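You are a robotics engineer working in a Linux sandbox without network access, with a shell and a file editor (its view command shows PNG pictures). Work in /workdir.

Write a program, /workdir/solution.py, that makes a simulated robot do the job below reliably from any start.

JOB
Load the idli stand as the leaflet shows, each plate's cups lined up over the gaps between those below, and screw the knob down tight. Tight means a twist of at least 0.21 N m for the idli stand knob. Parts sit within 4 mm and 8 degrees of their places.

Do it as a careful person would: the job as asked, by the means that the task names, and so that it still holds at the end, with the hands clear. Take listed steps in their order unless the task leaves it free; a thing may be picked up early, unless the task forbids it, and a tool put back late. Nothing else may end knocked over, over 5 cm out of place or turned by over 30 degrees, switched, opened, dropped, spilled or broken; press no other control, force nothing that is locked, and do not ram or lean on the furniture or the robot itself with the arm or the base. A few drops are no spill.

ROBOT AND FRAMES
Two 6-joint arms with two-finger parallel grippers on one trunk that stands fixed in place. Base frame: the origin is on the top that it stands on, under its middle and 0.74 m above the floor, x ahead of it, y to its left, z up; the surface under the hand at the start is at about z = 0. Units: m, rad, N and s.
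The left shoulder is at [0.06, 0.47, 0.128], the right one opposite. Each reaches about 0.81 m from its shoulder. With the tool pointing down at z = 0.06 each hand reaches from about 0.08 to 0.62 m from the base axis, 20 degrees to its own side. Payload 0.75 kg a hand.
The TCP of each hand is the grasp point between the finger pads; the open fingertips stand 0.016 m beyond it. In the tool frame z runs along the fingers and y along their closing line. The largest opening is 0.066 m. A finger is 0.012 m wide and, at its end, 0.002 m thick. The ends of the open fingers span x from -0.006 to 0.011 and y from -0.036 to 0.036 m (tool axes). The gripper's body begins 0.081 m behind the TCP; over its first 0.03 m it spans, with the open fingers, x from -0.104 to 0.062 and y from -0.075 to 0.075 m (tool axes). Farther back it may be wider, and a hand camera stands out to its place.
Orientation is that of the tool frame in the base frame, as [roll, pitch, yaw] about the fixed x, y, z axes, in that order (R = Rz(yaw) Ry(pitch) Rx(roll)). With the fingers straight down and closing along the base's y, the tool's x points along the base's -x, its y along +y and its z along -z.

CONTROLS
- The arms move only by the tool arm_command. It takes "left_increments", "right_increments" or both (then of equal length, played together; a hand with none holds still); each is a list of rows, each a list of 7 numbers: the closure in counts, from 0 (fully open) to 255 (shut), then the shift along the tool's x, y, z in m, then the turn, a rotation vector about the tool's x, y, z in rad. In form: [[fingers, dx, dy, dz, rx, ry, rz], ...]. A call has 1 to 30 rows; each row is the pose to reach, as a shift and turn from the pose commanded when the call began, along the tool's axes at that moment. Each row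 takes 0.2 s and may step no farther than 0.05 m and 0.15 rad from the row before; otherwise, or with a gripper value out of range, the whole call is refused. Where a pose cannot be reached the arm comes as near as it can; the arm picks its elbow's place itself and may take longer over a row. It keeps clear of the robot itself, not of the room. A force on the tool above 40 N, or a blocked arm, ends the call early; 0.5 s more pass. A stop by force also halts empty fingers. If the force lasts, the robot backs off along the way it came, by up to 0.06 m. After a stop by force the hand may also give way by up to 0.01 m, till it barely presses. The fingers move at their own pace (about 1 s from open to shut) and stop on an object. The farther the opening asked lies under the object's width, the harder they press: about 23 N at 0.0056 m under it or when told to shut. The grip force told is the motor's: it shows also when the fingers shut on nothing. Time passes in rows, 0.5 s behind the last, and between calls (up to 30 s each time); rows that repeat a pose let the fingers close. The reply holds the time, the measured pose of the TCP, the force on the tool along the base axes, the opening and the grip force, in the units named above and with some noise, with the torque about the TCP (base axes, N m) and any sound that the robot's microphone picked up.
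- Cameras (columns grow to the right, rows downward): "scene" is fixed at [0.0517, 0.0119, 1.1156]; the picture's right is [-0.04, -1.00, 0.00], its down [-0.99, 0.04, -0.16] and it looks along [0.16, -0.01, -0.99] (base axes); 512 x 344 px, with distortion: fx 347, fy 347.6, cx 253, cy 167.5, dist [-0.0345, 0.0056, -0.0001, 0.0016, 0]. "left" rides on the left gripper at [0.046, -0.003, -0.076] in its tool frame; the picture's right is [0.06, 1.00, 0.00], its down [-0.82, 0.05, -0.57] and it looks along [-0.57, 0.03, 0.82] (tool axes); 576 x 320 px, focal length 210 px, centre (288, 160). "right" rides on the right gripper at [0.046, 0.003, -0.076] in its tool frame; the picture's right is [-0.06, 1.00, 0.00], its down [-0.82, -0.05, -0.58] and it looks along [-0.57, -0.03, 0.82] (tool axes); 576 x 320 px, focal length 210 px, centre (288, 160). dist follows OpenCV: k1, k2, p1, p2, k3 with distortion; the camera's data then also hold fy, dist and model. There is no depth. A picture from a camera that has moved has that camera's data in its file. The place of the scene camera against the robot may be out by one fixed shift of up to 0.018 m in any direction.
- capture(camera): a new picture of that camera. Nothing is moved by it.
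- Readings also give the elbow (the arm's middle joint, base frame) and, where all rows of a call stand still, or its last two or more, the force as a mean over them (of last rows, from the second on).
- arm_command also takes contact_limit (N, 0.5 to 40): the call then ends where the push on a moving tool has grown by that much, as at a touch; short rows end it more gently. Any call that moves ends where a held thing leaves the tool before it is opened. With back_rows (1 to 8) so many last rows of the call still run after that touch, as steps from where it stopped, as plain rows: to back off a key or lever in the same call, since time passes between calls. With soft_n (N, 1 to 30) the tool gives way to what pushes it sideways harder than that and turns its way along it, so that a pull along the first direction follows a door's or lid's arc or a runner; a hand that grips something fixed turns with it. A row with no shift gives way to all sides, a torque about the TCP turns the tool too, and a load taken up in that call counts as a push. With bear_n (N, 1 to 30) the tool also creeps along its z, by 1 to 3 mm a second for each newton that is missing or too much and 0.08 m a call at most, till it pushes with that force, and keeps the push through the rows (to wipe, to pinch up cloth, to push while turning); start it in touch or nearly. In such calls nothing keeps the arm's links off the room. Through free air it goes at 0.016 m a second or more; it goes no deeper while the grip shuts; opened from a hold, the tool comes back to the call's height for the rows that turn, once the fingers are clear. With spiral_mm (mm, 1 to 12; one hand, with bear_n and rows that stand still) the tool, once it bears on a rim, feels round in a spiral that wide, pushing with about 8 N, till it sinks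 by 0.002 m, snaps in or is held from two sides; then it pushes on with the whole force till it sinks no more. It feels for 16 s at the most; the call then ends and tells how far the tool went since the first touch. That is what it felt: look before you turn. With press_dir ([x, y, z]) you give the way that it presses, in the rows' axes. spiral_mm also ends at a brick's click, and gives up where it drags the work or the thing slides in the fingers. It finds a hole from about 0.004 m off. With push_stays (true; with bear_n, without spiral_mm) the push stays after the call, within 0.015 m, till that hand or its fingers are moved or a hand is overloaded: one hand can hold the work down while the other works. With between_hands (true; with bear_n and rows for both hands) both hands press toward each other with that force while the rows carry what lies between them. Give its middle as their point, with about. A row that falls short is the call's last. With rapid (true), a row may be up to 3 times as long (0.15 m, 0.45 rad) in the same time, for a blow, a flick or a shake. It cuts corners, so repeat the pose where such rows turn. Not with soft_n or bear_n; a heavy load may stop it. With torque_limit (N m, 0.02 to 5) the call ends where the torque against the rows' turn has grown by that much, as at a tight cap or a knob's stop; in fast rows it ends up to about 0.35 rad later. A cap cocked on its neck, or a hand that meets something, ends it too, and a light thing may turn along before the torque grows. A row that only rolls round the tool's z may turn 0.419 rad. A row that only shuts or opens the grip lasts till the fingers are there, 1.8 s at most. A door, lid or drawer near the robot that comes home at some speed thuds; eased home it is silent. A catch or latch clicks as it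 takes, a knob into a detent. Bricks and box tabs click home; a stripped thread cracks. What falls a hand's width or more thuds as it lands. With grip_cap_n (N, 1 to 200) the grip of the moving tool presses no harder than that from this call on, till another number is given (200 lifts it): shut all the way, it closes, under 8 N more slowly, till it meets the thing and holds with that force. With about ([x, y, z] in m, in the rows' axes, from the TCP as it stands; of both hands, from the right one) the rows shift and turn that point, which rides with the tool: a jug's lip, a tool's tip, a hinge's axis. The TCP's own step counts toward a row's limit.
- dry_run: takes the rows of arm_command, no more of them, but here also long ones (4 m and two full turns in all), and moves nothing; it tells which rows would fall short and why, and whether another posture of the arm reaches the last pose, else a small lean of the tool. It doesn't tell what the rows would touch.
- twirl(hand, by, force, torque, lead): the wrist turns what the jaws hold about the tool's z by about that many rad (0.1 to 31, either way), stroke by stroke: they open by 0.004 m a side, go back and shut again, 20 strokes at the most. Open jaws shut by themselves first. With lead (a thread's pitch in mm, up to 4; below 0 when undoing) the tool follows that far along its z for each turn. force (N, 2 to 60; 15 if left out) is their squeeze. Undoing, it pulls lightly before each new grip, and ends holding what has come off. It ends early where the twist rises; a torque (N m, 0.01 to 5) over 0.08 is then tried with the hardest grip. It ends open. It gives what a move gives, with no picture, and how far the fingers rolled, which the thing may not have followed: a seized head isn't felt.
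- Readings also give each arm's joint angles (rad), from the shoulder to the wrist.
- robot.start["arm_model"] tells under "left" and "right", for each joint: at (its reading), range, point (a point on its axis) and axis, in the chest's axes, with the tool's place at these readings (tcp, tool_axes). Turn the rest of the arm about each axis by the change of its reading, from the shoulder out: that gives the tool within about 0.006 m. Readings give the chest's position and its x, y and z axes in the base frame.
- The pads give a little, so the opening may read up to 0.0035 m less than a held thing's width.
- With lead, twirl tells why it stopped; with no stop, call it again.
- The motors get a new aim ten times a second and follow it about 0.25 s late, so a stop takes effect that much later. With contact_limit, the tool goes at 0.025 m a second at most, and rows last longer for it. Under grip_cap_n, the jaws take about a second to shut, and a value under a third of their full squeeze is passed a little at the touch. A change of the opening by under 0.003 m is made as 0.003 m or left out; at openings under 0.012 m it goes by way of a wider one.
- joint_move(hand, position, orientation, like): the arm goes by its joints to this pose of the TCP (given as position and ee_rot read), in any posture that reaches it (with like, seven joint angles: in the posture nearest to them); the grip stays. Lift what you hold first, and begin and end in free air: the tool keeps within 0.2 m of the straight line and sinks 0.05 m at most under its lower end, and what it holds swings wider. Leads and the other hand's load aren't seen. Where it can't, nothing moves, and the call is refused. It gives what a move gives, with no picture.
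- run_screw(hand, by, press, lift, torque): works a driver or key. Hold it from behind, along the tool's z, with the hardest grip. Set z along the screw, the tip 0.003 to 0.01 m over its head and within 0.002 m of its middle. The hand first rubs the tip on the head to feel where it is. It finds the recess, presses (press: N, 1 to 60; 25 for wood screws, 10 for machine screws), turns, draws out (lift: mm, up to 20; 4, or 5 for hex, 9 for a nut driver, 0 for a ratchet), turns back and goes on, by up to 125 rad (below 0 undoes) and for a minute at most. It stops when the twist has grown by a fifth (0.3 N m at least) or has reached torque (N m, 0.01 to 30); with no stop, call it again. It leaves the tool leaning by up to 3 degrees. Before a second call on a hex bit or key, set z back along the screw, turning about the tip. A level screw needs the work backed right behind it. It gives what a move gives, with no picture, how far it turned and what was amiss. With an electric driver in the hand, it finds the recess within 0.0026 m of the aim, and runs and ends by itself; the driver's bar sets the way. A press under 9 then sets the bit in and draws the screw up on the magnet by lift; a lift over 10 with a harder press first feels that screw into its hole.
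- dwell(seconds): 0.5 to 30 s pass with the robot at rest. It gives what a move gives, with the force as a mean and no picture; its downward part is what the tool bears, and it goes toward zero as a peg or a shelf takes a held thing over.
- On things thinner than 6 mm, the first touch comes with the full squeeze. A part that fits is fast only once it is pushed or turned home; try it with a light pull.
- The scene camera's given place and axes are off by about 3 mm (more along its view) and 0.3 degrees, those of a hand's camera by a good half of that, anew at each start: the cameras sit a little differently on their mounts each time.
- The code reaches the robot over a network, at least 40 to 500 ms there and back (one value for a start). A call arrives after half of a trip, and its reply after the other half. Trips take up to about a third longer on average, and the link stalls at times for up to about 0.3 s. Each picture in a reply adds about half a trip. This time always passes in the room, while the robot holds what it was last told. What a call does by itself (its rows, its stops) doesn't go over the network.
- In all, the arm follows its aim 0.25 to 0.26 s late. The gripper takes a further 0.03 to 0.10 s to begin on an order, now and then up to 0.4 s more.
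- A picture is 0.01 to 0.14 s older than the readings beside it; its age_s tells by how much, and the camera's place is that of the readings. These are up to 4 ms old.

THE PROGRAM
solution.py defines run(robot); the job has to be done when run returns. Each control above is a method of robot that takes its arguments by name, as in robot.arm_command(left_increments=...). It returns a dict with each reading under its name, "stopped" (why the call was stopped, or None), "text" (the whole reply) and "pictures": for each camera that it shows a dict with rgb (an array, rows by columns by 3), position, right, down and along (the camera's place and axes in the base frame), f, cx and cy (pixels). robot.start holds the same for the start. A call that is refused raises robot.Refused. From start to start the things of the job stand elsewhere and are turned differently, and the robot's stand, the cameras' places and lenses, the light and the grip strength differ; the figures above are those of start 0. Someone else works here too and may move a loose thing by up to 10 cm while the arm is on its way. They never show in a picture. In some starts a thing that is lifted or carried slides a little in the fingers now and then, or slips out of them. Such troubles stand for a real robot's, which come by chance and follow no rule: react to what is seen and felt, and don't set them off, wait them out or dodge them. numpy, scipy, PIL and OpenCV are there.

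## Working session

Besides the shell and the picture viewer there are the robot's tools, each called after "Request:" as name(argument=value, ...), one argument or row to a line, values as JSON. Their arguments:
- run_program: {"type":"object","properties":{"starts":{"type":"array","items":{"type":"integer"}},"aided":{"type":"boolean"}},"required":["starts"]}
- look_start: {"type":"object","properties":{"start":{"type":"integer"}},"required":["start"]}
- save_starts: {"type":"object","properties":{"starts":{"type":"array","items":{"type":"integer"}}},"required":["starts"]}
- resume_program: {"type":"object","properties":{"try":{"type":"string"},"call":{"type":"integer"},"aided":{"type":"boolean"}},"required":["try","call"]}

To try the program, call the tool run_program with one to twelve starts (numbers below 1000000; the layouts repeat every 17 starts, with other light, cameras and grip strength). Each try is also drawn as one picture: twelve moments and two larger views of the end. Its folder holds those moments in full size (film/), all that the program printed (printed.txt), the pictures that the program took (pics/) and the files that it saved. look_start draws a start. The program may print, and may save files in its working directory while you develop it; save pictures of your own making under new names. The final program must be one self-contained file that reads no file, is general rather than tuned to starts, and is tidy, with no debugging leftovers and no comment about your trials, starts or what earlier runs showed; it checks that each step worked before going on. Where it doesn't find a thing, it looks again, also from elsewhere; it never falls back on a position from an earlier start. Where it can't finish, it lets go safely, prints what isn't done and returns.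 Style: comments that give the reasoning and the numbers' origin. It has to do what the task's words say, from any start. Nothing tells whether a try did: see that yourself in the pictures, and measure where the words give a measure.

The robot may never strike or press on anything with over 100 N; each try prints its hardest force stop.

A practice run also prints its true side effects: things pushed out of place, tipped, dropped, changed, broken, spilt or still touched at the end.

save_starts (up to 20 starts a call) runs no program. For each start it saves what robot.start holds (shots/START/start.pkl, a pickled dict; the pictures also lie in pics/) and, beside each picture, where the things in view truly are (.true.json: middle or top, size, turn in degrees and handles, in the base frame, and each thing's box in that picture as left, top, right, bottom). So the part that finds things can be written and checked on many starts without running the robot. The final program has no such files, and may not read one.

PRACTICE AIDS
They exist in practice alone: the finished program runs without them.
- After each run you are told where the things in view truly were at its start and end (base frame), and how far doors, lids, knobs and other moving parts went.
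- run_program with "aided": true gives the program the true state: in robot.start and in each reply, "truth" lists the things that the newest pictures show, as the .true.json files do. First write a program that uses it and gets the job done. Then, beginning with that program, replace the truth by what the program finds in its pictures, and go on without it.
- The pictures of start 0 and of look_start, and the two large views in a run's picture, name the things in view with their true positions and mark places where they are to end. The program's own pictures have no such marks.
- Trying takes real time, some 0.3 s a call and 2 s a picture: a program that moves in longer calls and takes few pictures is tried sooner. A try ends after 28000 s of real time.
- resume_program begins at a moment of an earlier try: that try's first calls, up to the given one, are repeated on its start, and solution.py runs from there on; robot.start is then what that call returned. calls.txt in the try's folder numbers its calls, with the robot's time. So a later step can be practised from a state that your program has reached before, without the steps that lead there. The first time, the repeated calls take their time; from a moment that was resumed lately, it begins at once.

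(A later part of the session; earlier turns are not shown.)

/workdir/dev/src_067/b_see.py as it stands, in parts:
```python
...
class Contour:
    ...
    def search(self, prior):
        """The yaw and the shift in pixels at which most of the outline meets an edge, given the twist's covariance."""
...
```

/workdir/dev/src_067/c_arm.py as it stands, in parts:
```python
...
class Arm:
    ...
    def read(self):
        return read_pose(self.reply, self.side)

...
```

```bash
cd /workdir; cat src/b_see.py
```

```text
# ----------------------------------------------------------------- pictures
# Corners of one finger in the tool frame: x, distance outward from its pad, z.
FINGER = np.array([[-4.5, 0, 16.5], [8, 0, 16.5], [-4.5, 3, 16.5], [8, 3, 16.5], [29, 0, -50], [27, 16, -45],
                   [-18, 0, -66], [-18, 25, -66], [36, 0, -66], [36, 25, -60]]) * MM


class View:
    """One picture of a hand camera, with the pose that the motors read for it."""

    def __init__(self, picture, arm):
        # The arm's reading, not the picture's own place: that is shifted by up to 2 mm, which no joint accounts for.
        self.side, self.load, self.read = arm.side, arm.load, arm.read
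        self.focal = picture["f"]
        self.centre = np.array([picture["cx"], picture["cy"]]) - 0.5
        # The square root evens out the grain between dark and bright areas.
        self.colour = cv2.GaussianBlur(np.sqrt(picture["rgb"].astype(np.float32) / 255), (0, 0), 0.6)
        self.gray = self.colour.mean(axis=2)
        self.red = 2 * (self.colour[..., 0] - self.colour[..., 1])
        self.free = np.zeros(self.gray.shape, np.uint8)
        self.free[3:-3, 3:-3] = 1
        for sign in (-1, 1):
            corners = (FINGER + [0, arm.width / 2, 0]) * [1, sign, 1]
            pixels = self.project(carry(inverse(arm.chain.mount), corners)).astype(np.int32)
            cv2.fillConvexPoly(self.free, cv2.convexHull(pixels), 0)
        self.free = cv2.erode(self.free, np.ones((7, 7), np.uint8))
        self.blinds = []     # discs that hide what is behind them: (pose in the camera's frame, radius)

    def project(self, points):
        pixels = points[..., :2] / np.maximum(points[..., 2:], 5 * MM) * self.focal + self.centre
        return np.clip(pixels, -1e4, 1e4)

    def sees(self, points):
        pixels = self.project(points)
        seen = (points[..., 2] > 0.02) & (sample(self.free, pixels, cv2.INTER_NEAREST) > 0)
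        for disc, radius in self.blinds:
            middle, normal = disc[:3, 3], disc[:3, 2]
            share = (middle @ normal) / (points @ normal + 1e-9)
            inside = np.linalg.norm(points * share[..., None] - middle, axis=-1) < radius
            seen &= ~(inside & (share > 0) & (share < 1) & (abs((points - middle) @ normal) > 6 * MM))
        return seen


def sample(image, pixels, how=cv2.INTER_LINEAR):
    grid = pixels.astype(np.float32).reshape(-1, pixels.shape[-2], 2)
    return cv2.remap(image, grid, None, how).reshape(pixels.shape[:-1] + image.shape[2:])


def outline(thing, eye, focal):
    """Points on the edges that a part shows to an eye: rows of place, direction, outward direction, polarity.

    Polarity 1 means brighter inside, -1 darker inside, 0 either way.
    """
    kind, covered, mounted, rows = thing.kind, thing.covered, thing.mounted, []

    def circle(radius, z, polarity, half=0, at=(0, 0, 0)):
        to_eye = eye - at - UP * z
        count = int(np.clip(2 * np.pi * radius * focal / np.linalg.norm(to_eye) / 3.5, 10, 56))
        out = unit(np.arctan2(to_eye[1], to_eye[0]) + (np.arange(count) + 0.5) * 2 * np.pi / count)
        out = out[half * (out @ to_eye - radius) >= 0]      # half: 1 the near side, -1 the far side
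        rows.append(np.column_stack([out * radius + at + UP * z, np.cross(UP, out), out, np.full(len(out), polarity)]))

    def flanks(radius, low, high, polarity):
        away = np.hypot(eye[0], eye[1])
        if away < 2 * radius or high <= low:
            return
        count = int(np.clip((high - low) * away * focal / np.sum((eye - UP * high) ** 2) / 3.5, 2, 24))
        for sign in (-1, 1):
            out = unit(np.arctan2(eye[1], eye[0]) + sign * np.arccos(radius / away))
            rows.append(np.array([[*(out * radius + UP * z), *UP, *out, polarity]
                                  for z in np.linspace(low, high, count)]))

    def bore(top):
        circle(BORE + CHAMFER, top, -1, 1)
        if not mounted:
            circle(BORE, top - CHAMFER, -1, -1)

    radius, top = RADIUS[kind], HEIGHT[kind]
    close = np.linalg.norm(eye - UP * top) < 0.2     # from farther off the small edges blur into each other
    if thing.tilt or thing.doubtful and kind == "knob":
        # Its silhouette: what of its profile's circles and flanks does not have the part itself behind it.
        profile = PROFILE[kind][kind == "knob":]     # brass shows only against the red
        for (radius, z), (next_radius, next_z) in zip(profile, np.roll(profile, -1, axis=0)):
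            circle(radius, z, 1)
            if radius == next_radius:
                flanks(radius, z + 2 * MM, next_z - 2 * MM, 1)
        if kind == "knob" and eye[2] > top:
            circle(*profile[-1], 0, 1)
        elif kind == "knob" and eye[2] < 0:
            circle(*profile[0], -1, 1)
            circle(*PROFILE[kind][0], -1, -1)
        edges = np.vstack(rows)
        rays = edges[:, :3] + np.linspace(-0.03, 0.03, 61)[:, None, None] * (eye - edges[:, :3]) / np.linalg.norm(eye)
        solid = np.interp(rays[..., 2], *PROFILE[kind].T[::-1], 0, 0) - 0.3 * MM
        backed = np.any(np.hypot(rays[..., 0], rays[..., 1]) < solid, axis=0)
        return edges[close & (backed == (edges[:, 9] < 1))]
    if kind == "plate":
        for cup in unit(np.arange(4) * QUARTER):
            circle(CUP_RADIUS, SHEET, 1, at=cup * CUP_RING)
        circle(radius, SHEET, 1, -1)
        if close and not covered:
            bore(top)
            circle(HUB_RADIUS, top, 0, -1)
            flanks(HUB_RADIUS, SHEET + 2 * MM, top - 2 * MM, 0)
    elif kind == "stand":
        if covered < 40 * MM:
            circle(radius, FOOT, 1)
        flanks(THREAD_RADIUS, max(covered, top - THREAD_LENGTH) + MM, top - 2 * MM, 0)
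        flanks(ROD_RADIUS, max(covered + 6 * MM, top - 0.07), top - THREAD_LENGTH - 3 * MM, 0)
    elif kind == "knob":
        # Eight lobes; this is their mean radius, and that of the flat top.
        circle(14.55 * MM, top - 1.5 * MM, 1, -1)
        circle(15.05 * MM, 9.5 * MM, 1, 1)
        flanks(15.8 * MM, 11 * MM, top - 4 * MM, 1)
    elif not covered:
        # Steel is brighter than the table, but may be darker than a plate behind it.
        if close or not mounted:
            circle(radius, top, not mounted, -1)
            circle(radius - 0.2 * MM, top, not mounted, 1)
        if close:
            bore(top)
            flanks(radius, 2 * MM, top - 2 * MM, 0)
            circle(radius, 0, 0, 1)
    return np.vstack(rows) if rows else np.zeros((0, 10))


class Contour:
    """A part's outline laid over a picture, for a pose given in the camera's frame."""

    def __init__(self, view, thing, pose):
        self.view, self.kind, self.pose = view, thing.kind, pose
        self.image = view.red if thing.kind == "knob" else view.gray
        rows = outline(thing, inverse(pose)[:3, 3], view.focal)
        self.total = len(rows)
        self.rows = rows[view.sees(carry(pose, rows[:, :3]))] if len(rows) else rows
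        self.support = 0.0     # the share of these points that have found an edge
        self.needed = 0.4 if thing.kind == "stand" else 0.5
        # The knob's lobes stand a millimetre out of the circle that is taken for it. In pixels:
        self.rough = (thing.kind == "knob") * round(2 * MM * view.focal / np.linalg.norm(pose[:3, 3])) / 2
        if thing.kind == "plate" and np.linalg.norm(pose[:3, 3]) < 0.17:
            self.needed = 0.3     # from so near, the glare of the cups' walls reverses many edges

    def lay(self, motion):
        """Pixels, outward normals, and the pixels moved along those per unit of twist."""
        pose = self.pose @ twist(motion)
        points = carry(pose, self.rows[:, :3])
        pixels = self.view.project(points)
        along, out = (self.view.project(points + 1e-5 * directions @ pose[:3, :3].T) - pixels
                      for directions in (self.rows[:, 3:6], self.rows[:, 6:9]))
        normals = along[:, ::-1] * [1, -1] / (np.linalg.norm(along, axis=1, keepdims=True) + 1e-12)
        normals *= np.sign(np.sum(normals * out, axis=1, keepdims=True))
        slope = np.column_stack([normals, -np.sum(normals * points[:, :2], axis=1) / points[:, 2]])
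        slope = slope * self.view.focal / points[:, 2:] @ pose[:3, :3]
        return pixels, normals, np.hstack([slope, np.cross(self.rows[:, :3], slope)])

    def steps(self, pixels, normals, half):
        """Brightness step across each edge point, signed so that the expected one is positive."""
        step = sample(self.image, pixels - half * normals) - sample(self.image, pixels + half * normals)
        return np.where(self.rows[:, 9] == 0, abs(step), step * self.rows[:, 9])

    def search(self, prior):
        """The yaw and the shift in pixels at which most of the outline meets an edge, given the twist's covariance."""
        slopes, yaws = self.lay(np.zeros(6))[2], [0.0]
        if self.kind == "plate":
            # Steps of 0.04 rad move a cup by under 2 mm.
            yaws = 0.04 * np.array(sorted(range(-5, 6), key=abs)[:1 + 2 * int(2.5 * np.sqrt(prior[5, 5]) / 0.04)])
        reach = np.clip(2.5 * np.sqrt(np.einsum("ni,ij,nj->n", slopes, prior, slopes).max()), 2, 28)
        ticks = np.arange(-np.ceil(reach), np.ceil(reach) + 1)
        shifts = np.stack(np.meshgrid(ticks, ticks), -1).reshape(-1, 1, 2)
        found = []
        for yaw in yaws:
            pixels, normals, _ = self.lay(np.eye(6)[5] * yaw)
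            # Capped, so that one glaring edge cannot outvote many faint ones.
            scores = np.tanh(self.steps(pixels + shifts, normals, 1.2) / 0.1).mean(axis=1)
            scores -= 0.1 * np.sum(shifts[:, 0] ** 2, axis=1) / reach ** 2
            found.append((yaw, shifts[scores.argmax(), 0], scores.max()))
        return max(found, key=lambda option: option[2])[:2]

    def edges(self, pixels, normals, reach):
        """Distance along each normal to the best edge within `reach` pixels, and whether there is one."""
        ticks = np.arange(-reach - 0.5, reach + 0.6, 0.5)
        steps = self.steps(pixels + ticks[:, None, None] * normals, normals, 0.8)
        peaks = (steps[1:-1] >= steps[:-2]) & (steps[1:-1] > steps[2:]) & (steps[1:-1] > 0.018)
        rank = peaks * np.sqrt(abs(steps[1:-1])) * np.exp(-(ticks[1:-1, None] / reach) ** 2)
        best, index = rank.argmax(axis=0) + 1, np.arange(len(pixels))
        before, peak, after = (steps[best + k, index] for k in (-1, 0, 1))
        fine = np.clip(0.25 * (before - after) / np.minimum(before - 2 * peak + after, -1e-6), -0.25, 0.25)
        return ticks[best] + fine, rank.max(axis=0) > 0


def align(contours, prior):
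    """Twists that bring the contours onto the picture's edges, given their joint covariance.

    Returns the twists and their covariance, and leaves with each contour the
    share of its points that found an edge.
    """
    count = len(contours)
    motion, stiffness = np.zeros((count, 6)), np.linalg.inv(prior)
    motion[:, 5], shifts = zip(*(contour.search(prior[6 * k:6 * k + 6, 6 * k:6 * k + 6])
                                 for k, contour in enumerate(contours)))
    for reach, tolerance in ((3, 2.0), (3, 1.2), (2, 0.8), (2, 0.7), (1.5, 0.7)):
        targets = []
        for k, contour in enumerate(contours):
            pixels, normals, _ = contour.lay(motion[k])
            distance, found = contour.edges(pixels + shifts[k], normals, reach + contour.rough)
            targets.append((pixels + shifts[k] + normals * distance[:, None], found))
            contour.support = np.mean(found & (abs(distance) < 1.0 + contour.rough))
        for step in range(3):
            information, pull = stiffness.copy(), -stiffness @ motion.ravel()
            for k, (contour, (target, found)) in enumerate(zip(contours, targets)):
                pixels, normals, slopes = contour.lay(motion[k])
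                miss = np.sum((target - pixels) * normals, axis=1)
                # One pixel per point: three times the scatter, as the errors along an edge go together.
                scale = tolerance + contour.rough + (0 if step else np.linalg.norm(shifts[k]))
                weight = found / (1 + (miss / scale) ** 2)
                if contour.kind == "knob":
                    weight = weight / 4
                information[6 * k:6 * k + 6, 6 * k:6 * k + 6] += slopes.T @ (slopes * weight[:, None])
                pull[6 * k:6 * k + 6] += slopes.T @ (weight * miss)
            motion += np.linalg.solve(information, pull).reshape(count, 6)
        shifts = np.zeros((count, 2))
    return motion.ravel(), np.linalg.inv(information)


def refit(view, thing, pose, tool):
    """A held part's pose in the camera's frame, found from its last one, and the share of its outline that fits.

    `tool` is given in that frame too.
    """
    view.blinds = []
    # A knob's outline is much the same at any small tilt, and its lobes make it a poor gauge of distance.
    # So its height in the fingers, which tells whether it is on the rod, is changed only on good evidence.
    tilts = thing.kind != "knob"
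    usual = np.repeat([1.2 * MM, 0.02], 3) if tilts else np.array([1.2 * MM, 1.2 * MM, 0.4 * MM, 0.001, 0.001, 0.001])

    def fit(start, spreads):
        for spread in spreads:
            contour = Contour(view, thing, start)
            if len(contour.rows) < 8:
                return 0.0, start
            start = start @ twist(align([contour], np.diag(usual * spread) ** 2)[0])
        return contour.support, start

    near = fit(pose, (1.0, 0.5))
    # It may have slid along the pads, or swung between them. A wide search can be misled, so it has to win clearly.
    pads = tool @ frame(UP * 8 * MM)
    starts = [pads @ spin(1, swing * DEG) @ inverse(pads) @ pose for swing in ((0, -7, 7, -15, 15) if tilts else (0,))]
    far = max((fit(start, (3.0, 1.0, 0.5)) for start in starts), key=lambda option: option[0])
    return far if far[0] > near[0] + 0.15 else near


# ---------------------------------------------------------------- the world
class Thing:
    def __init__(self, kind, index):
        self.kind, self.index = kind, index     # index: where its x, y, z, yaw, pitch and roll stand in the state
        self.covered = 0.0                      # other parts hide its rod or its hub up to this height
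        self.mounted = False                    # whether the rod passes through its bore
        self.tilt = 0.0                         # if it has toppled: toward its yaw
        self.doubtful = False                   # whether it takes a close look to tell that
        self.hemmed = False                     # whether the stand keeps the hands from it
        self.misses = 0                         # pictures in a row that should have shown it and didn't


class World:
    """Kalman filter over both arms' error terms and the places of the things.

    The read pose of a hand is degrees off, but in a way that a few constant
    terms describe. Every picture of things of known size on the flat table
    refines those terms along with the places.
    """

    def __init__(self, chains):
        self.chains, size = chains, len(Chain.SPREAD)
        self.terms = {side: slice(k * size, (k + 1) * size) for k, side in enumerate(chains)}
        self.mean = np.zeros(size * len(chains))
        self.cov = np.diag(np.tile(Chain.SPREAD, len(chains)) ** 2)
        self.things = []

    def add(self, kind, place, spread, on=None):
        self.things.append(Thing(kind, len(self.mean)))
        self.mean, self.cov = np.pad(self.mean, (0, 6)), np.pad(self.cov, (0, 6))
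        self.put(self.things[-1], place, spread, on)
        return self.things[-1]

    def put(self, thing, place, spread, on=None):
        """Sets a thing's x, y, z and yaw anew, and its pitch and roll if it is not level.

        With `on`, its x and y go with those of that thing.
        """
        own = slice(thing.index, thing.index + 6)
        place, spread = (np.pad(values, (0, 6 - len(values))) for values in (place, spread))
        keep = np.eye(len(self.mean))
        keep[own] = 0
        if on:
            keep[thing.index:thing.index + 2, on.index:on.index + 2] = np.eye(2)
        self.mean[own] = place
        self.cov = keep @ self.cov @ keep.T
        self.cov[own, own] += np.diag(np.square(spread))

    def loosen(self, things, spread):
        """Allows for the things having moved, together, by about this x, y, z, yaw and so on."""
        for axis, amount in enumerate(spread):
            where = [thing.index + axis for thing in things]
            self.cov[np.ix_(where, where)] += amount ** 2

    def place(self, thing):
        return self.mean[thing.index:thing.index + 3].copy()

    def yaw(self, thing):
        return self.mean[thing.index + 3]

    def foot(self, thing):
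        return posed(*self.mean[thing.index:thing.index + 6])

    def pose(self, thing):
        return self.foot(thing) @ resting(thing.kind, thing.tilt)

    def turn_to(self, thing, yaw):
        self.mean[thing.index + 3] = yaw

    def all(self, kind):
        return [thing for thing in self.things if thing.kind == kind]

    def apart(self, thing, place):
        return np.linalg.norm((self.place(thing) - place)[:2])

    def true(self, side, read, load):
        return self.chains[side].true(read, self.mean[self.terms[side]], load)

    def camera(self, view):
        return self.true(view.side, view.read, view.load)[1]

    def observe(self, view, things, farthest=0.6):
        """Takes in a picture. Returns the things that it confirms, and those that it should show but doesn't."""
        _, camera, by_term = self.true(view.side, view.read, view.load)
        missed, entries = [], []
        for thing in things:
            pose = inverse(camera) @ self.pose(thing)
            contour = Contour(view, thing, pose)
            height = (camera[2, 3] - self.place(thing)[2] - SHEET) / np.linalg.norm(pose[:3, 3])
            # Far or grazing views add bias rather than knowledge.
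            fair = thing.kind == "stand" or height > 0.2 and len(contour.rows) >= 0.3 * contour.total
            if fair and len(contour.rows) >= 8 and np.linalg.norm(pose[:3, 3]) < farthest:
                entries.append((thing, contour))
        while entries:
            gain = np.zeros((6 * len(entries), len(self.mean)))
            by_camera = np.vstack([-adjoint(inverse(contour.pose)) for _, contour in entries])
            gain[:, self.terms[view.side]] = by_camera @ adjoint(inverse(camera)) @ by_term
            for k, (thing, _) in enumerate(entries):
                by_place = adjoint(inverse(self.pose(thing)) @ frame(self.place(thing)))
                axes = np.column_stack([UP, unit(self.yaw(thing) + QUARTER), self.foot(thing)[:3, 0]])
                by_place[:, 3:] = by_place[:, 3:] @ axes
                gain[6 * k:6 * k + 6, thing.index:thing.index + 6] = by_place
            # What the terms leave unexplained in a camera's pose, and the bias of one outline's fit.
            stray = np.diag(np.repeat([0.25 * MM, 0.0012], 3) ** 2)
            bias = np.diag(np.tile(np.repeat([0.2 * MM, 0.002], 3), len(entries)) ** 2)
            prior = gain @ self.cov @ gain.T + by_camera @ stray @ by_camera.T + bias
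            motion, posterior = align([contour for _, contour in entries], prior)
            worst = min(entries, key=lambda entry: entry[1].support - entry[1].needed)
            if worst[1].support < worst[1].needed:
                entries.remove(worst)
                missed.append(worst[0])
                continue
            blend = np.linalg.solve(prior, gain @ self.cov).T
            self.mean = self.mean + blend @ motion
            self.cov = self.cov - blend @ (prior - posterior) @ blend.T
            self.cov = (self.cov + self.cov.T) / 2
            break
        return [thing for thing, _ in entries], missed
```

```bash
cd /workdir; cat > dev/tw.py <<'E'
import re,sys,glob,numpy as np
rows=[]
for run in sys.argv[1:]:
  for d in sorted(glob.glob(f'runs/{run}_*')):
    try: T=open(d+'/trace.txt').read().split('\n')
    except Exception: continue
    S=[float(re.search(r'twist (\S+)',l)[1]) for l in T if 'STROKE' in l]
    if not S or S[-1]<0.2: continue
    fw=[float(re.search(r' T (\S+)',l)[1]) for l in T if ' roll 0.40' in l]
    bk=[float(re.search(r' T (\S+)',l)[1]) for l in T if re.search(r' roll -[34]',l)]
    k=[l for l in T if ' roll 0.' in l][-4:]
    rows.append((S[-1],np.median(fw),np.mean(bk),len(S),d[5:],[float(re.search(r' T (\S+)',l)[1]) for l in k]))
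rows.sort()
for r in rows[:14]: print(r)
A=np.array([r[:4] for r in rows]); print(len(A),'mean',A.mean(0).round(3),'sd',A.std(0).round(3),'min',A.min(0).round(3),'max',A.max(0).round(3))
E
python dev/tw.py 058 059 060 062 063 064 065 066
```

```text
(0.247, np.float64(0.07), np.float64(-0.03125), 9, '063_start297', [0.2, 0.22, 0.26, 0.32])
(0.26, np.float64(0.07), np.float64(-0.03625), 9, '062_start301', [0.21, 0.23, 0.3, 0.3])
(0.26, np.float64(0.08), np.float64(-0.051250000000000004), 9, '058_start267', [0.22, 0.25, 0.33, 0.26])
(0.261, np.float64(0.06), np.float64(-0.025), 9, '066_start328', [0.21, 0.26, 0.28, 0.31])
(0.261, np.float64(0.07), np.float64(-0.04875), 9, '065_start319', [0.18, 0.21, 0.24, 0.35])
(0.261, np.float64(0.07), np.float64(-0.02625), 10, '063_start299', [0.16, 0.24, 0.28, 0.29])
(0.262, np.float64(0.07), np.float64(-0.027500000000000004), 9, '062_start295', [0.2, 0.24, 0.26, 0.33])
(0.262, np.float64(0.08), np.float64(-0.05500000000000001), 9, '065_start321', [0.2, 0.25, 0.3, 0.32])
(0.263, np.float64(0.07), np.float64(-0.043750000000000004), 9, '064_start307', [0.17, 0.25, 0.24, 0.37])
(0.263, np.float64(0.07), np.float64(-0.0275), 9, '059_start276', [0.19, 0.22, 0.27, 0.33])
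(0.263, np.float64(0.08), np.float64(-0.04875), 9, '060_start275', [0.21, 0.28, 0.28, 0.33])
(0.263, np.float64(0.08), np.float64(-0.0225), 10, '066_start304', [0.23, 0.21, 0.28, 0.34])
(0.264, np.float64(0.07), np.float64(-0.028750000000000005), 9, '060_start287', [0.24, 0.26, 0.3, 0.35])
(0.264, np.float64(0.07), np.float64(-0.02625), 9, '060_start289', [0.17, 0.23, 0.31, 0.29])
75 mean [ 0.287  0.071 -0.035  9.267] sd [0.028 0.006 0.009 0.499] min [ 0.247  0.06  -0.055  9.   ] max [ 3.99e-01  9.00e-02 -8.00e-03  1.10e+01]
```

```bash
cd /workdir; cat src/d_find.py src/e_plan.py
```

```text
# ------------------------------------------------------------ finding things
LIKELY = 0.38     # a part scores 0.4 to 0.7 in `likeness`; print and reflections stay under 0.35


class Chart:
    """A picture redrawn as seen from straight above, on a grid that covers what the hands can reach."""

    PITCH = 1.5 * MM
    X, Y = np.meshgrid(np.arange(-0.06, 0.64, PITCH), np.arange(-0.72, 0.72, PITCH))
    # The circles by which a part is found: its height, then each one's radius and whether it is brighter inside.
    RINGS = {"plate": (SHEET, [(CUP_RADIUS, 1)]),
             "stand": (FOOT, [(RADIUS["stand"], 1)]),
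             "knob": (20 * MM, [(15.5 * MM, 1)]),
             "collar": (HEIGHT["collar"], [(RADIUS["collar"], 0.65), (BORE + CHAMFER / 2, -0.35)]),
             "spacer": (HEIGHT["spacer"], [(RADIUS["spacer"], 0.6), (BORE + CHAMFER / 2, -0.4)]),
             "lying spacer": (11 * MM, [(RADIUS["spacer"], 1)])}

    def __init__(self, view, camera, height, image):
        ground = np.dstack([self.X, self.Y, np.full_like(self.X, height)]).astype(np.float32)
        points = carry(inverse(camera).astype(np.float32), ground)
        self.image = sample(image, view.project(points))
        # Lower than about 35 degrees over the table, a spacer's bore no longer shows.
        steep = np.hypot(self.X - camera[0, 3], self.Y - camera[1, 3]) < 1.45 * (camera[2, 3] - height)
        self.valid = (view.sees(points) & steep).astype(np.float32)

    @classmethod
    def place(cls, index):
        return np.array([cls.X.flat[index], cls.Y.flat[index], 0.0])

    @classmethod
    def within(cls, place, radius):
        return np.hypot(cls.X - place[0], cls.Y - place[1]) < radius

    def rings(self, rings):
        """At each cell: how strongly the rings about it are edges of the right sign, and how much of them is seen."""
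        slopes = np.dstack([cv2.Sobel(self.image, -1, *order) for order in ((1, 0), (0, 1))]) / 8
        # Once clear of the grain, an edge counts by its direction alone: steel is dim or glaring as the light falls.
        slopes *= (self.valid / (np.linalg.norm(slopes, axis=2) + 0.015))[..., None]
        half = int(max(radius for radius, _ in rings) / self.PITCH) + 4
        offsets = np.dstack(np.meshgrid(*[np.arange(-half, half + 1.0)] * 2))
        span = np.linalg.norm(offsets, axis=2)
        bands = [np.exp(-0.5 * ((span - radius / self.PITCH) / 0.9) ** 2) for radius, _ in rings]
        kernel = sum(weight * band / band.sum() for band, (_, weight) in zip(bands, rings))
        score = sum(cv2.filter2D(slopes[..., k], -1, -kernel * offsets[..., k] / np.maximum(span, 1)) for k in (0, 1))
        return score, cv2.filter2D(self.valid, -1, abs(kernel))


def likeness(world, views, kind, z):
    """How much each cell looks like the middle of such a part standing at height z (0 to about 0.7), and its yaw."""
    height, rings = Chart.RINGS[kind]
    charts = (Chart(view, world.camera(view), z + height, view.red if kind == "knob" else view.gray) for view in views)
    score, seen = sum(np.array(chart.rings(rings)) for chart in charts)
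    if kind != "plate":
        return score / (seen + 0.5), np.zeros_like(score)
    # Four cups in a square. Before the camera is calibrated each may be some millimetres off.
    score, yaws = cv2.dilate(score, np.ones((3, 3), np.uint8)), np.arange(0, 90, 5) * DEG
    totals = []
    for yaw in yaws:
        cups = np.round(unit(yaw + np.arange(4) * QUARTER)[:, 1::-1] * CUP_RING / Chart.PITCH).astype(int)
        found, shown = (sum(np.roll(layer, cup, (0, 1)) for cup in cups) for layer in (score, seen))
        totals.append(found / np.maximum(shown + 0.5, 3.5))
    return np.max(totals, axis=0), yaws[np.argmax(totals, axis=0)]


def posture(world, views, kind, place):
    """Score, tilt and foot of the pose near `place` that explains the most edge points in these close views."""
    trial, options = Thing(kind, None), []
    trial.doubtful = True
    for trial.tilt in (0.0, *TILTS[kind]):
        for yaw in ALL_ROUND if 0 < trial.tilt < np.pi else [0.0]:
            foot, rest = upright(place, yaw), resting(kind, trial.tilt)
            freedom = adjoint(inverse(rest)) * [4 * MM, 4 * MM, 0.3 * MM, 0.005, 0.005, 5 * DEG]
            scores, moves = np.zeros(len(views)), []
            for k, view in enumerate(views):
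                contour = Contour(view, trial, inverse(world.camera(view)) @ foot @ rest)
                if len(contour.rows) >= 8:
                    motion = align([contour], freedom @ freedom.T)[0]
                    steps = contour.steps(*contour.lay(motion)[:2], 1 + contour.rough / 2)
                    # A point without an edge counts against the pose. Red against no red makes higher steps.
                    height = np.where(contour.rows[:, 9] * (kind == "knob"), 0.3, 0.08)
                    scores[k] = np.sum(np.tanh(steps / height) - 0.5)
                    moves.append(adjoint(rest) @ motion)
            if moves:
                # One upright pose competes with the best of many leaning ones, so it is given a start.
                score = scores.mean() + 1.5 * (not trial.tilt)
                options.append((score, trial.tilt, foot @ twist(np.mean(moves, axis=0))))
    return max(options, key=lambda option: option[0], default=(-np.inf, 0.0, frame(place)))


def slant(world, view, spot, yaw):
    """The best fitting pose of a plate whose middle this view shows at `spot`, with its low side on the table."""
    camera, trial, options = world.camera(view), Thing("plate", None), []
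    ray = spot - camera[:3, 3]
    for lean, about in [(0.0, 0.0), *product(np.array([10, 20, 30]) * DEG, ALL_ROUND[::3])]:
        height = max(RADIUS["plate"] * np.sin(lean), CUP_RING * np.sin(lean) + SHEET * np.cos(lean))     # rim or cup
        pose = frame(spot + ray * (height - spot[2]) / ray[2], turn(lean * unit(about))) @ upright(-UP * SHEET, yaw)
        for spread in (1.0, 0.5):
            contour = Contour(view, trial, inverse(camera) @ pose)
            if len(contour.rows) >= 0.3 * contour.total:
                pose = pose @ twist(align([contour], np.diag(spread * np.repeat([3 * MM, 0.07], 3)) ** 2)[0])
        options.append((contour.support, pose))
    return max(options, key=lambda option: option[0])[1]


def leaflet_distance(world, views):
    """Each cell's distance from the leaflet's foot: from what no view shows as bare table and is no part."""
    least = np.full(Chart.X.shape, np.inf)
    for view in views:
        chart = Chart(view, world.camera(view), 0.0, view.gray)
        table = np.percentile(chart.image[chart.valid > 0], 35)     # most of any view is the dark table
        least = np.minimum(least, np.where(chart.valid > 0, cv2.blur(chart.image, (5, 5)) / table, np.inf))
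    bright = np.isfinite(least) & (least > 1.35)
    for thing in world.things:
        bright[Chart.within(world.place(thing), RADIUS[thing.kind] + 0.02)] = False
    bright = cv2.morphologyEx(bright.astype(np.uint8), cv2.MORPH_OPEN, np.ones((9, 9), np.uint8))
    outside, inside = (cv2.distanceTransform(mask, cv2.DIST_L2, 5) for mask in (1 - bright, bright))
    return Chart.PITCH * (outside - inside)


# ----------------------------------------------------------------- planning
ORDER = ("spacer", "plate") * 4 + ("collar", "knob")     # as the leaflet shows
# Height of each part's frame on the loaded stand. The lowest spacer rests on a boss;
# a plate's hub begins 12 mm above the bottom of its cups.
HUB_FROM, BOSS = 12 * MM, 12 * MM
SEATS = np.cumsum([BOSS] + [HEIGHT[below] - HUB_FROM * (above == "plate") for below, above in zip(ORDER, ORDER[1:])])
# Leaning by 32 degrees, the hand's body passes the rod and its camera still clears a plate's rim.
# At 46 degrees it reaches things close beside the plates, and the camera just clears the table.
# Leaning the other way by 38 degrees, its housing does.
LEAN, FAR_LEAN, BACK_LEAN = 32 * DEG, 46 * DEG, -38 * DEG
MIDDLE_LEAN = 3 * DEG     # of a swing that rights a toppled part
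GRIP_WIDTH = {"spacer": 19 * MM, "plate": 20 * MM, "collar": 28 * MM, "knob": 32 * MM, "stand": 8 * MM}
# The fingers take a plate's hub, the rod above the collar's seat, and the knob well above the collar that it will meet.
GRIP_FROM = {"plate": SHEET, "stand": SEATS[-1], "knob": 4 * MM}
PLAY = 14 * MM          # by so much the fingers stand wider than the part that they go round
CRUISE = 0.225          # TCP height at which a plate clears the rod even when the arm sags by 2 cm

Way = namedtuple("Way", "merit arm heading lean")     # a way to put a hand round a thing


def grasp(kind, foot, heading, lean, tilt=0.0):
    """The tool pose that holds a part resting on `foot`, with 2.5 mm of air under the fingers."""
    axes = attitude(heading - yaw_of(foot), lean)
    if tilt:
        # The pads take a toppled part by its middle, so as to clear the table however it is turned.
        middle = carry(resting(kind, tilt), UP * MIDDLE[kind])
        return foot @ frame(UP * max(middle[2], 9.5 * MM) - axes @ [1.5 * MM, 0, 12 * MM], axes)
    # The fingertip's lowest corner goes on the part's axis; an upright hand's own axis does, so as to turn it.
    tip = np.array([7.5 if lean > 0 else -4.5 if lean < 0 else 0, 0, 16]) * MM
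    return foot @ frame(UP * (GRIP_FROM.get(kind, 0) + 2.5 * MM) - axes @ tip, axes)


def next_tilt(tilt):
    """A hand can lean over by a quarter turn, so a part that is more than that from upright takes two goes."""
    return QUARTER * (tilt > QUARTER)


def aloft(tool):
    # An upright hand has less reach at that height, and has only the knob to carry or to clear.
    height = CRUISE - 0.015 * (tool[2, 2] < -0.97)
    return shifted(tool, UP * max(height - tool[2, 3], 0))


def drawn_back(tool, distance):
    return shifted(tool, -distance * unit(heading_of(tool)))


def box(*spans):
    ticks = [np.linspace(low, high, int((high - low) / 15) + 2) for low, high in spans]
    return np.stack(np.meshgrid(*ticks), -1).reshape(-1, 3) * MM


# Points throughout the hand in the tool frame, from the stated spans and from pictures of it.
HOUSING = box((-104, -64), (-25, 25), (-140, -96))
PALM = np.array([[0, -25, -80], [0, 25, -80]]) * MM
BODY = np.vstack([box((-35, 25), (-75, 75), (-120, -81)),       # the fingers' rail
                  box((35, 62), (-15, 15), (-95, -70)),         # the camera, with the housing opposite it
                  box((-35, 35), (-35, 35), (-240, -120)),      # motor and wrist
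                  HOUSING])
BLADE = np.vstack([box((-4.5 - 0.17 * back, 8 + 0.32 * back), (0, 3 + 0.25 * back), (16 - back, 16 - back))
                   for back in range(0, 81, 8)])
HAND = {kind: np.vstack([BODY] + [(BLADE + [0, (width + PLAY) / 2, 0]) * [1, sign, 1] for sign in (-1, 1)])
        for kind, width in GRIP_WIDTH.items()}


def ease(chain, tool):
    """1 where the arm takes this pose with room to spare, 0 at a joint's limit or a singular posture."""
    _, slope, elbow, roll, bend, hand = chain.joints(tool)
    # The robot's own guard keeps the palm 0.175 m from the shoulder's axis.
    palm = np.linalg.norm((carry(tool, PALM) - chain.shoulder)[:, :2], axis=1).min()
    return min(1.0, (elbow - 0.2) / 0.6, (2.85 - elbow) / 0.3, (1.35 - slope) / 0.2, (bend - 0.25) / 0.25,
               (2.1 - bend) / 0.15, (2.3 - abs(roll)) / 0.5, (2.9 - abs(hand)) / 0.4, (palm - 0.175) / 0.025)


class Room:
    """What the hands must keep clear of: upright columns, and the leaflet."""

    def __init__(self, world, leaflet, loose, stand=None, level=0):
        """`loose` lie on the table, and the stand bears the first `level` parts."""
        self.leaflet = leaflet
        self.margin = 6 * MM     # for what the hand strays on its way down
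        # Columns are x, y, radius and height. First the mast between the arms, which leans back from a round foot.
        columns = [(0, 0, 0.053, 0.075), (0, 0, 0.035, 0.11), (0, 0, 0.022, 0.16), (-0.02, 0, 0.025, 0.26),
                   (-0.06, 0, 0.035, 1.0)]
        for chain in world.chains.values():
            columns += [(*chain.shoulder[:2], 0.085, 0.09), (*chain.shoulder[:2], 0.07, 0.19)]
        for thing in loose:
            x, y, z = world.place(thing)
            columns += ([(x, y, RADIUS["plate"], z + SHEET), (x, y, HUB_RADIUS, z + HEIGHT["plate"])]
                        if thing.kind == "plate" else [(x, y, RADIUS[thing.kind], z + HEIGHT[thing.kind])])
        if stand:
            x, y, _ = world.place(stand)
            columns += [(x, y, THREAD_RADIUS, HEIGHT["stand"]), (x, y, RADIUS["stand"], FOOT)]
            columns += [(x, y, RADIUS["plate"], SEATS[k] + SHEET) for k in range(level) if ORDER[k] == "plate"]
        self.columns = np.array(columns)

    def gaps(self, points):
        """Each point's level distance from each column, and from the leaflet."""
        cells = (points[None, :, :2] - Chart.place(0)[:2]) / Chart.PITCH
        cells = np.clip(cells, 0, np.array(Chart.X.shape[::-1]) - 1)
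        # The leaflet leans back by half its height; a little less is assumed.
        return (np.linalg.norm(points[:, None, :2] - self.columns[:, :2], axis=2) - self.columns[:, 2],
                sample(self.leaflet, cells)[0] + 0.4 * points[:, 2])

    def free_radius(self, places):
        columns, leaflet = self.gaps(places)
        return np.minimum(columns.min(axis=1), leaflet)

    def clearance(self, points):
        columns, leaflet = self.gaps(points)
        return min(np.maximum(columns, points[:, 2:] - self.columns[:, 3]).min(), leaflet.min())

    def merit(self, chain, tool, kind):
        """Above 0 if the hand can come straight down to this pose with its fingers round such a part; 1 at best."""
        merit = min(ease(chain, tool), ease(chain, aloft(tool)))
        if merit > 0:
            # More than 20 mm to spare is no gain.
            merit = min(merit, (self.clearance(carry(tool, HAND[kind])) - self.margin) / (20 * MM))
        # Among equals, the posture with the wrist least turned.
        return merit - 0.02 * abs(chain.joints(tool)[5] * merit)

    def best_hold(self, chain, kind, grip, poses):
        """The merit of the best of these poses for a part that has the pose `grip` in the tool frame, and that pose."""
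        return max(((self.merit(chain, pose @ inverse(grip), kind), pose) for pose in poses),
                   key=lambda option: option[0], default=(-1.0, None))
```

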